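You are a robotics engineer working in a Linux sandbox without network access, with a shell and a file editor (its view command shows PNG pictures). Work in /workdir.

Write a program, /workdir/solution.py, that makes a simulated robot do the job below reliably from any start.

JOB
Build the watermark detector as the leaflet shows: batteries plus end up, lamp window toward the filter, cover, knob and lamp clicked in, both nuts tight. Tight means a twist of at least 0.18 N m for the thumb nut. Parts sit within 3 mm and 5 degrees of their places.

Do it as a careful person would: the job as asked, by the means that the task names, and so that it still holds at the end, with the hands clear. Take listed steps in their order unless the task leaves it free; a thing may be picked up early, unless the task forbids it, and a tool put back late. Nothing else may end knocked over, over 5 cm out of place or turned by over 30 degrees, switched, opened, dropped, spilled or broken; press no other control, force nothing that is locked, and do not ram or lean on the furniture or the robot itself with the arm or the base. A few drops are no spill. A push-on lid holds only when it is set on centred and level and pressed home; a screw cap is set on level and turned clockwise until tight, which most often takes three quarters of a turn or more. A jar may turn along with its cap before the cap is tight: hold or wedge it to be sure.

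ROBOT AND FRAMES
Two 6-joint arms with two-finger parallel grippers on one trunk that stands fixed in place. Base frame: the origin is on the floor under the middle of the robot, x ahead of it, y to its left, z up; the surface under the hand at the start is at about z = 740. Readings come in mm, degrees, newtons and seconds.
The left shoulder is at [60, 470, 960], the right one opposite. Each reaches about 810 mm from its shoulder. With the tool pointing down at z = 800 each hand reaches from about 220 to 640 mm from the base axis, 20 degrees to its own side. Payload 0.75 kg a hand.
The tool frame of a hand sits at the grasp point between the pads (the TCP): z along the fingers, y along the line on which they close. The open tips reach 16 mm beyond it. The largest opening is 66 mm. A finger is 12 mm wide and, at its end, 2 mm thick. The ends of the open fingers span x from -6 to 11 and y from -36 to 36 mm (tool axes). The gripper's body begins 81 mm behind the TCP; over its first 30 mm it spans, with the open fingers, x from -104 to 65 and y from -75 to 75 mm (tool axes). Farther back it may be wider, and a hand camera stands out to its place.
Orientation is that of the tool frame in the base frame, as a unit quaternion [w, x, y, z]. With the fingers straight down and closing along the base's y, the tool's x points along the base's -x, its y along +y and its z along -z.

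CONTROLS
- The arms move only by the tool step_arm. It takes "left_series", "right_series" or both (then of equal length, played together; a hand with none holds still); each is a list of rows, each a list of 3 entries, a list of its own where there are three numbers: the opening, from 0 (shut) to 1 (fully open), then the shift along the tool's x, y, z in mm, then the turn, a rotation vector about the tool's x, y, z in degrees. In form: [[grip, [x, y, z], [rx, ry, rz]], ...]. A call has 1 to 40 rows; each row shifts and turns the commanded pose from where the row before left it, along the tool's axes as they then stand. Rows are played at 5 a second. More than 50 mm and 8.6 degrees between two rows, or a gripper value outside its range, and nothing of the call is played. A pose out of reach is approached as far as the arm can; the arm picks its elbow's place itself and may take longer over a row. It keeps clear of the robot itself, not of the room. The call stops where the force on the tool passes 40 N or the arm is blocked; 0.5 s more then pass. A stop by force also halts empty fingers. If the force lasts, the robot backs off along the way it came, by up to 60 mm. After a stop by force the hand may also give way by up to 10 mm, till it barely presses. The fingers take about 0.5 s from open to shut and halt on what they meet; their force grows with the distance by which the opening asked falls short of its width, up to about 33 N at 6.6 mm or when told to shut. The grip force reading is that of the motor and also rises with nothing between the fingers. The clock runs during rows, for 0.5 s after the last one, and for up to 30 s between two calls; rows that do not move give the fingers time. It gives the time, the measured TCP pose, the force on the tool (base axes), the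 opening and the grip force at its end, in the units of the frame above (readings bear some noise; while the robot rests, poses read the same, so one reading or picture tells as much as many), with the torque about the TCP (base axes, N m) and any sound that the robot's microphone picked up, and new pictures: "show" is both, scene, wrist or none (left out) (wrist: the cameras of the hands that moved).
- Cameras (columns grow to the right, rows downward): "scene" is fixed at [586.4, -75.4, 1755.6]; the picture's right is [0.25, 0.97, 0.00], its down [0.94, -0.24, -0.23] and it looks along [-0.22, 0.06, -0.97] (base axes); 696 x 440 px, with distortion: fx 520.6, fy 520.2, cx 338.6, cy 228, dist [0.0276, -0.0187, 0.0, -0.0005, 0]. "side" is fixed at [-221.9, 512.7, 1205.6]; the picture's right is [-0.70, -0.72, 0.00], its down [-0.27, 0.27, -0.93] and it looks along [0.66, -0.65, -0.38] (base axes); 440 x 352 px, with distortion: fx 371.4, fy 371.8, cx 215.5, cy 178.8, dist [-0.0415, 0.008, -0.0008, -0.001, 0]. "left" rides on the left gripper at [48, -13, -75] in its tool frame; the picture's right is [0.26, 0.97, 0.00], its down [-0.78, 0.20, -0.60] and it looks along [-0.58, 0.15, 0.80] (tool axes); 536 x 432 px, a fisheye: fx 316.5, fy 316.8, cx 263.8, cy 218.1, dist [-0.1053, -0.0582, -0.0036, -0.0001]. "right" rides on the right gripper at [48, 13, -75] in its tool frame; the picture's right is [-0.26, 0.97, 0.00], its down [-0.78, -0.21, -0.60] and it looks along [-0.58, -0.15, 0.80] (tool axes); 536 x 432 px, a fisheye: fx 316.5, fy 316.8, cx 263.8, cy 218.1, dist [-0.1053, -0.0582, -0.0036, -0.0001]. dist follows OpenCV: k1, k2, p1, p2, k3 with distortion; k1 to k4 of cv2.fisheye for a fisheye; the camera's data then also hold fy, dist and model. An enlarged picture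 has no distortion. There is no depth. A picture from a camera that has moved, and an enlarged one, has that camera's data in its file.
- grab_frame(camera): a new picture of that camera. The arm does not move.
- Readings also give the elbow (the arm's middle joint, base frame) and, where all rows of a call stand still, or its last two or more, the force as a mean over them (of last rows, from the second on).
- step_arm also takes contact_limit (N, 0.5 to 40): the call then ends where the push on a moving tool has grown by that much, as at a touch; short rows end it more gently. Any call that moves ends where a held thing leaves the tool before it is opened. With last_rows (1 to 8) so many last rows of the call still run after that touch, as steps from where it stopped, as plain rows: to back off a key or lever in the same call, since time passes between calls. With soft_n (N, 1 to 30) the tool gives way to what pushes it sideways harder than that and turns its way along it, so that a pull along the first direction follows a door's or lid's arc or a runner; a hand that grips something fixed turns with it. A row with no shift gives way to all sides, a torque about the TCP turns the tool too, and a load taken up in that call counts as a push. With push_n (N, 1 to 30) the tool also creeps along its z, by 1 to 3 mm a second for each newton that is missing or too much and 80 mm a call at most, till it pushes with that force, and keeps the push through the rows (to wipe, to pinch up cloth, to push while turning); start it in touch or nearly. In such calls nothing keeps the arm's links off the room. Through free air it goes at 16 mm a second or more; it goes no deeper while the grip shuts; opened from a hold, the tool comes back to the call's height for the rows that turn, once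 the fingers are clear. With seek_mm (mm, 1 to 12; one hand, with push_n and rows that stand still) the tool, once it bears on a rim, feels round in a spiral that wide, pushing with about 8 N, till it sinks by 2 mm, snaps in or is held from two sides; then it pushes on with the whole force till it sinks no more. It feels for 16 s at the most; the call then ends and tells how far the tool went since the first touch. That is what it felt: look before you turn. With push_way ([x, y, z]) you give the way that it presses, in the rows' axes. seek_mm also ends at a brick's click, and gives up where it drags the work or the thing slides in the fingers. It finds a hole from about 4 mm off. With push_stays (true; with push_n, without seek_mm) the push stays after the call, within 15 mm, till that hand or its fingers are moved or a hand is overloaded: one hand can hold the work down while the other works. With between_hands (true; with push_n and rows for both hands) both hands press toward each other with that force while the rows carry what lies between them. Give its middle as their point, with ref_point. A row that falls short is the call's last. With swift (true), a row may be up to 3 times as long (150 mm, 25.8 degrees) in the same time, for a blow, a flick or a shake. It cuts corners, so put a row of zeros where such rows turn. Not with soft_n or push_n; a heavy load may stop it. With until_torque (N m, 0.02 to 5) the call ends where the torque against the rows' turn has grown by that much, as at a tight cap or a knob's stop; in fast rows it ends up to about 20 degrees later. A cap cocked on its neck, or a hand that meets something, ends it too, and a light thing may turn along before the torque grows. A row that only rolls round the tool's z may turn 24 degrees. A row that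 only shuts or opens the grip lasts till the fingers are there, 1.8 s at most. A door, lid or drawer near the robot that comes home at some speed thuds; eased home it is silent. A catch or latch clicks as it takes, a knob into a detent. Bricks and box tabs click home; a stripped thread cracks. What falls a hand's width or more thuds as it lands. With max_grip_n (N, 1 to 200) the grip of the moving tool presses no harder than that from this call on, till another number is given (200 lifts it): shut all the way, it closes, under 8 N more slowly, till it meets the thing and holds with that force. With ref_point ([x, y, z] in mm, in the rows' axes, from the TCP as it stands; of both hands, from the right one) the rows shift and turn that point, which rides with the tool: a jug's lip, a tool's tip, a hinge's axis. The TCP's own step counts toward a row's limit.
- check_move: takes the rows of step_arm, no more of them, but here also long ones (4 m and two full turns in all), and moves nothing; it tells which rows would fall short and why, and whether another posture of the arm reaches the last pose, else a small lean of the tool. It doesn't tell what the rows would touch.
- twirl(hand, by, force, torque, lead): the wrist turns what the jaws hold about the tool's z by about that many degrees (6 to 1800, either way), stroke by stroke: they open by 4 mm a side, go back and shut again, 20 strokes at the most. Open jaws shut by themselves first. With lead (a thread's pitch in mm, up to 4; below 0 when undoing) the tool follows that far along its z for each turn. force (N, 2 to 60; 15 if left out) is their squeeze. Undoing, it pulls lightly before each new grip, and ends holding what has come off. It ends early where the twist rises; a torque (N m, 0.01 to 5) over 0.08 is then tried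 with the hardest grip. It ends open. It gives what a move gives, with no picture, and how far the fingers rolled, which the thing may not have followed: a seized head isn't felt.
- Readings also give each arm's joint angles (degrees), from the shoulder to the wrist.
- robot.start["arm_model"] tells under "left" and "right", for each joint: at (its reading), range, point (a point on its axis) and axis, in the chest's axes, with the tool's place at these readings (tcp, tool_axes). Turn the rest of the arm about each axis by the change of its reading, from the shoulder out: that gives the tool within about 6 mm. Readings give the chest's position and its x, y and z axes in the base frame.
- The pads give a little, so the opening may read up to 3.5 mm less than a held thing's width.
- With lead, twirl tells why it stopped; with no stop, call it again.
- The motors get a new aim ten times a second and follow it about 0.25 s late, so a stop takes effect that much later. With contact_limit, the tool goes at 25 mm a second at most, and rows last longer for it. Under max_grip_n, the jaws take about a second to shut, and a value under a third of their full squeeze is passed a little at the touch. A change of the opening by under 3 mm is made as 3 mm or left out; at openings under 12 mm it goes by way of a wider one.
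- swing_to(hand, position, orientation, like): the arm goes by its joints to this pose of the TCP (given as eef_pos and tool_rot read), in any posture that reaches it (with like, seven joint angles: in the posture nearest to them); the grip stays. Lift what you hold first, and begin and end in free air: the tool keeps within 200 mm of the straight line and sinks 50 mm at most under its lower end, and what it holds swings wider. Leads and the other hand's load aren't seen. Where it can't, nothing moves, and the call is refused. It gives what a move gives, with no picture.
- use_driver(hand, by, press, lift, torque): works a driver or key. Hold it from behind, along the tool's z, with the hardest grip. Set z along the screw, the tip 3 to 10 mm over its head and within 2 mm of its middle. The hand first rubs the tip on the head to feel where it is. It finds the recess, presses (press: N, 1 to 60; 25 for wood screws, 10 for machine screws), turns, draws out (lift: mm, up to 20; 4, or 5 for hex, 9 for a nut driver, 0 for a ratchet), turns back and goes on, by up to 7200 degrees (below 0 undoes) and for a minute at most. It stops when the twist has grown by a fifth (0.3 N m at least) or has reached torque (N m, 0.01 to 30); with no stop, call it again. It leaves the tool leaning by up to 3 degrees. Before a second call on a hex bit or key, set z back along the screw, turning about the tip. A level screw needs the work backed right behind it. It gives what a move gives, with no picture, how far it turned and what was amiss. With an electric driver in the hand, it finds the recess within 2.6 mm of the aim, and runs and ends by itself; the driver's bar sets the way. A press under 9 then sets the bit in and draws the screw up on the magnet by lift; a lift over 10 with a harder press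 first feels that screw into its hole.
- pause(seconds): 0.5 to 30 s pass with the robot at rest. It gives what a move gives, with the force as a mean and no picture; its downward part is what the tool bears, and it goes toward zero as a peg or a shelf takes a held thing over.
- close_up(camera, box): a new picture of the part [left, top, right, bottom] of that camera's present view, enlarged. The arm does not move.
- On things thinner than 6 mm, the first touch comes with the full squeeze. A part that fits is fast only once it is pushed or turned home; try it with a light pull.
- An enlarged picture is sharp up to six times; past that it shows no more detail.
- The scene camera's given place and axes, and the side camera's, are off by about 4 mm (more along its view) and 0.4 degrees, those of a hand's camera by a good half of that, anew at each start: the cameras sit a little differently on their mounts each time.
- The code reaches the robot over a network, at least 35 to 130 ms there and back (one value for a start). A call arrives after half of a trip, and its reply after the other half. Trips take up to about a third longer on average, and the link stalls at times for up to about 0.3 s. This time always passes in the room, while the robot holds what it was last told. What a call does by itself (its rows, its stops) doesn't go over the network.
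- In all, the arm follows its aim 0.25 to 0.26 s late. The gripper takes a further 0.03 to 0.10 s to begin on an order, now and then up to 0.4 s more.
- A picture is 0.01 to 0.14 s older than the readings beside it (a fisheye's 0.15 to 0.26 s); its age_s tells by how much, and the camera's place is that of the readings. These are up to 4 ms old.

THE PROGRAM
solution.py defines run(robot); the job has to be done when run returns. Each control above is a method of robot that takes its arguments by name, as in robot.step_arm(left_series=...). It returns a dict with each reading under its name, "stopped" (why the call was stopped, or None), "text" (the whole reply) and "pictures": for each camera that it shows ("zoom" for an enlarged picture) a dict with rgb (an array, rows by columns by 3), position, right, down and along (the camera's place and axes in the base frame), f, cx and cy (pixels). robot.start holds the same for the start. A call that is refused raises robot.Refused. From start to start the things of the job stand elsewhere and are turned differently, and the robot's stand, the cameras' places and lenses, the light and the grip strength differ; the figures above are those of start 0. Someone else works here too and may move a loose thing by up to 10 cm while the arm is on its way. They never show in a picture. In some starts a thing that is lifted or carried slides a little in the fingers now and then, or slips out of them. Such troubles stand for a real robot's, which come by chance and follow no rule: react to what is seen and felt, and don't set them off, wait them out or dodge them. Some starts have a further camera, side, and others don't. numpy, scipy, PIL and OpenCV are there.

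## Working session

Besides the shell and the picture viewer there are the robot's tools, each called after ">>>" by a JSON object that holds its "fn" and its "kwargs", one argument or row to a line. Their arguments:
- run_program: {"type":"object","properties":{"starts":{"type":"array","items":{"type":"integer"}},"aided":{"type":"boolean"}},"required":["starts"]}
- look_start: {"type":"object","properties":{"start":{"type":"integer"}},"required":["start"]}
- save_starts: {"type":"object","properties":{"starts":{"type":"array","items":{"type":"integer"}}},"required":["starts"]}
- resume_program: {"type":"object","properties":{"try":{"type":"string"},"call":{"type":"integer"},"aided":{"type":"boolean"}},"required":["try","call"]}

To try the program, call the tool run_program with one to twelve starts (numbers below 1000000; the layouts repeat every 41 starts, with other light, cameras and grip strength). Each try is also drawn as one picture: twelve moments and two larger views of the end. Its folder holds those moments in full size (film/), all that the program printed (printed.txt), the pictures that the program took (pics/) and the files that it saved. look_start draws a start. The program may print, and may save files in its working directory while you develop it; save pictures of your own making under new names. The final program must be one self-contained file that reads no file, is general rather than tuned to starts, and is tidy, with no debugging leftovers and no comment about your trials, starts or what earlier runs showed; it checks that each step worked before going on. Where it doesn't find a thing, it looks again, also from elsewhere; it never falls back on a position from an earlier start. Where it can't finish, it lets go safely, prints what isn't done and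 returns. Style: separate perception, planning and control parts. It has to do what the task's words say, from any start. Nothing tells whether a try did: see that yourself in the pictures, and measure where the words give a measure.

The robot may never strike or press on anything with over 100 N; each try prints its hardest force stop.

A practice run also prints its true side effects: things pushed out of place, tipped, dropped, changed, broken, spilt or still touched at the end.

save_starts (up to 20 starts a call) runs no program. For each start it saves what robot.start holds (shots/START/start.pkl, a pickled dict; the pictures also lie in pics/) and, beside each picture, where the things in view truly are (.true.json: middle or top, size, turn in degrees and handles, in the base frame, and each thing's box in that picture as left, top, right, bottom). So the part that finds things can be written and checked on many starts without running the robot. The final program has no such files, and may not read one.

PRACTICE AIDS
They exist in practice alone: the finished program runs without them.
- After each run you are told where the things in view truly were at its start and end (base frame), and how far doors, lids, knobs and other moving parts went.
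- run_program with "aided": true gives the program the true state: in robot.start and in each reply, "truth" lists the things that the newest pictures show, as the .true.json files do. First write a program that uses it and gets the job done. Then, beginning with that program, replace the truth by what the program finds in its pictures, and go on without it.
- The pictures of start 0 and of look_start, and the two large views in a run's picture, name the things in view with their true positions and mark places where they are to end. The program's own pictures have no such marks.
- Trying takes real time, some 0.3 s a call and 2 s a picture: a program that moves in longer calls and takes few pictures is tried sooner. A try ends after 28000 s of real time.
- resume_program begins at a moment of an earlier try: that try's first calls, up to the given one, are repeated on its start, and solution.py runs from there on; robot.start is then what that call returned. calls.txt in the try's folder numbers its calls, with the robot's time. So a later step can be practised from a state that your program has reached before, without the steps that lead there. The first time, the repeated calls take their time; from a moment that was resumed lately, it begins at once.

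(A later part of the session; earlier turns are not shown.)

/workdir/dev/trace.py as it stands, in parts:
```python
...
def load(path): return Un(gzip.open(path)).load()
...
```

View /workdir/view/batt.png

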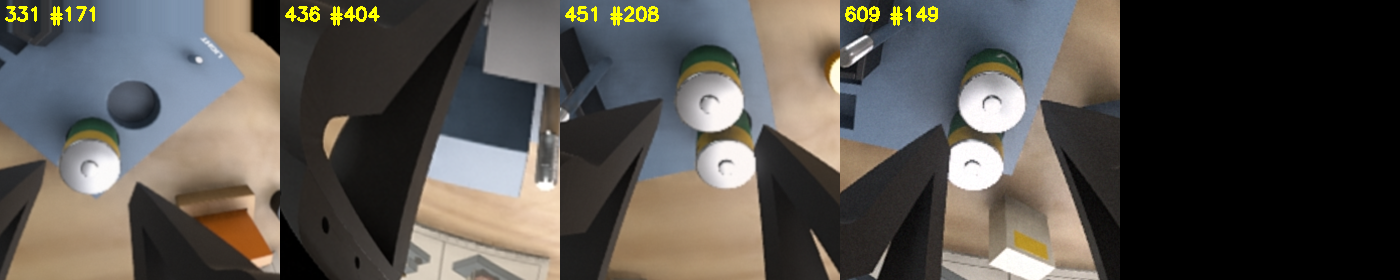

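View /workdir/view/m.png

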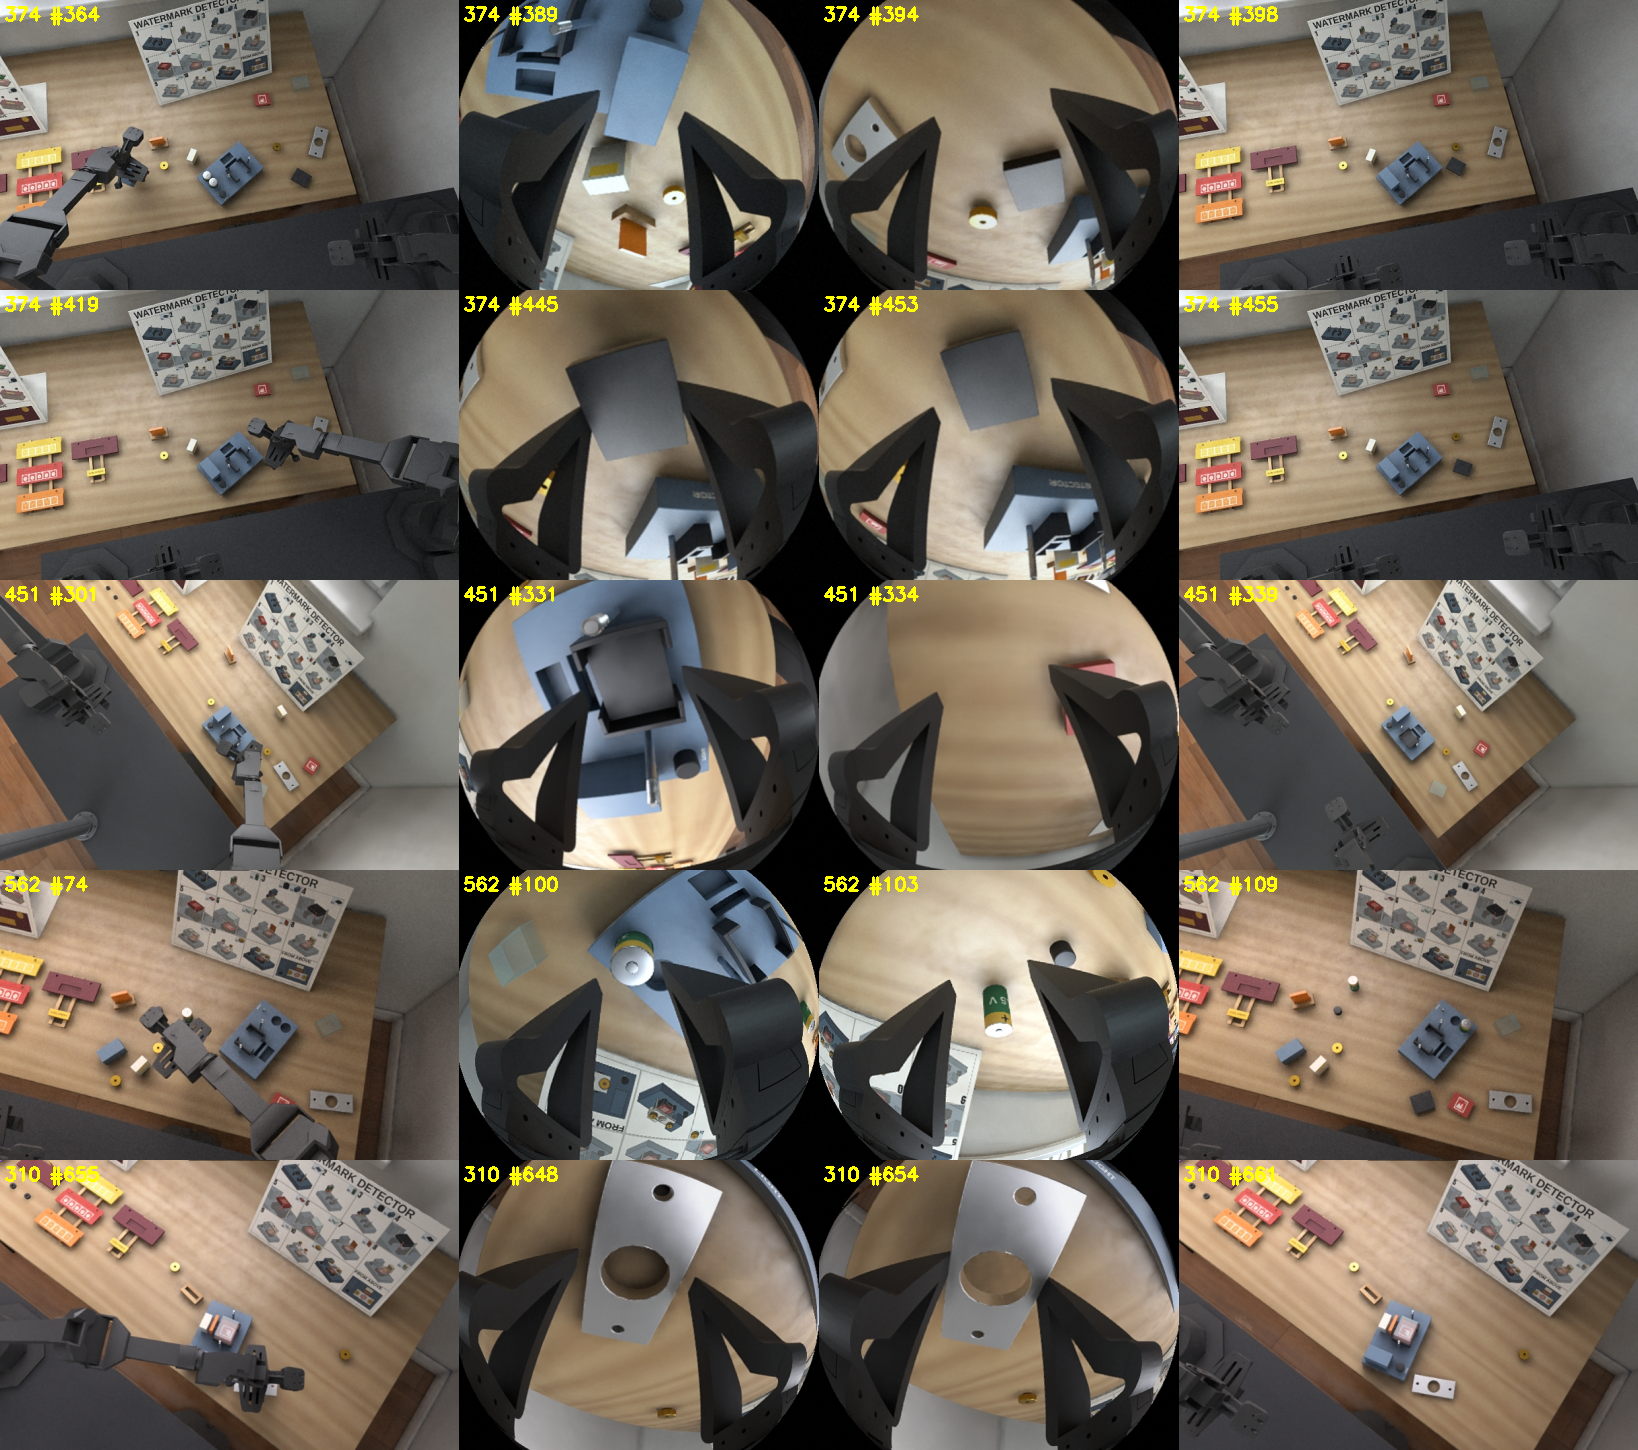

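```bash
cd /workdir && python3 - <<'EOF'
import glob,json,cv2,numpy as np
num=lambda f:int(f.split('/')[-1].split('_')[0]); rows=[]
for s,P,(a,b) in ((331,(502,152,806),(175,330)),(436,(455,113,806),(186,315))):
    T=[]
    for f in sorted(glob.glob(f'runs/032_start{s}/pics/*_left.json')+glob.glob(f'runs/032_start{s}/pics/*_right.json'),key=num):
        c=json.load(open(f))
        if a<num(f)<b and np.linalg.norm(np.subtract(P,c['position']))<170:
            im=cv2.resize(cv2.imread(f[:-5]+'.png')[:330,60:480],(300,236),interpolation=cv2.INTER_AREA); cv2.putText(im,f'{s} #{num(f)}',(4,20),0,.6,(0,255,255),2); T.append(im)
    T=T[1::2][:5]; rows.append(np.hstack(T+[T[0]*0]*(5-len(T))))
cv2.imwrite('view/m.png',np.vstack(rows))
EOF
cmp solution.py runs/032_start436/solution.py && echo "solution.py is the tried file"
```

```text
solution.py is the tried file
```

View /workdir/view/m.png

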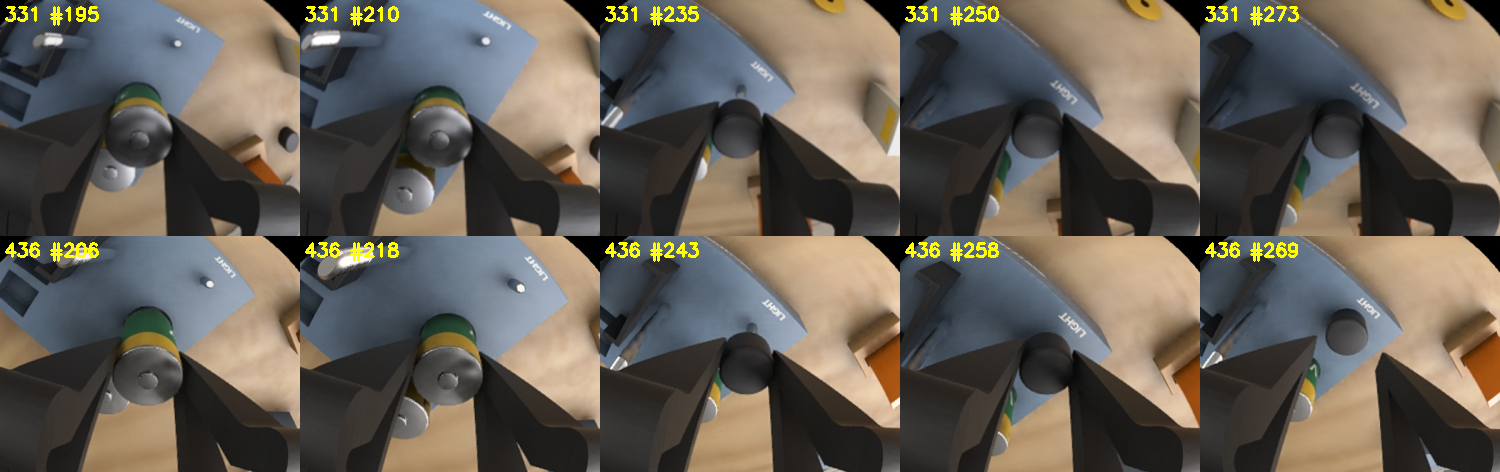

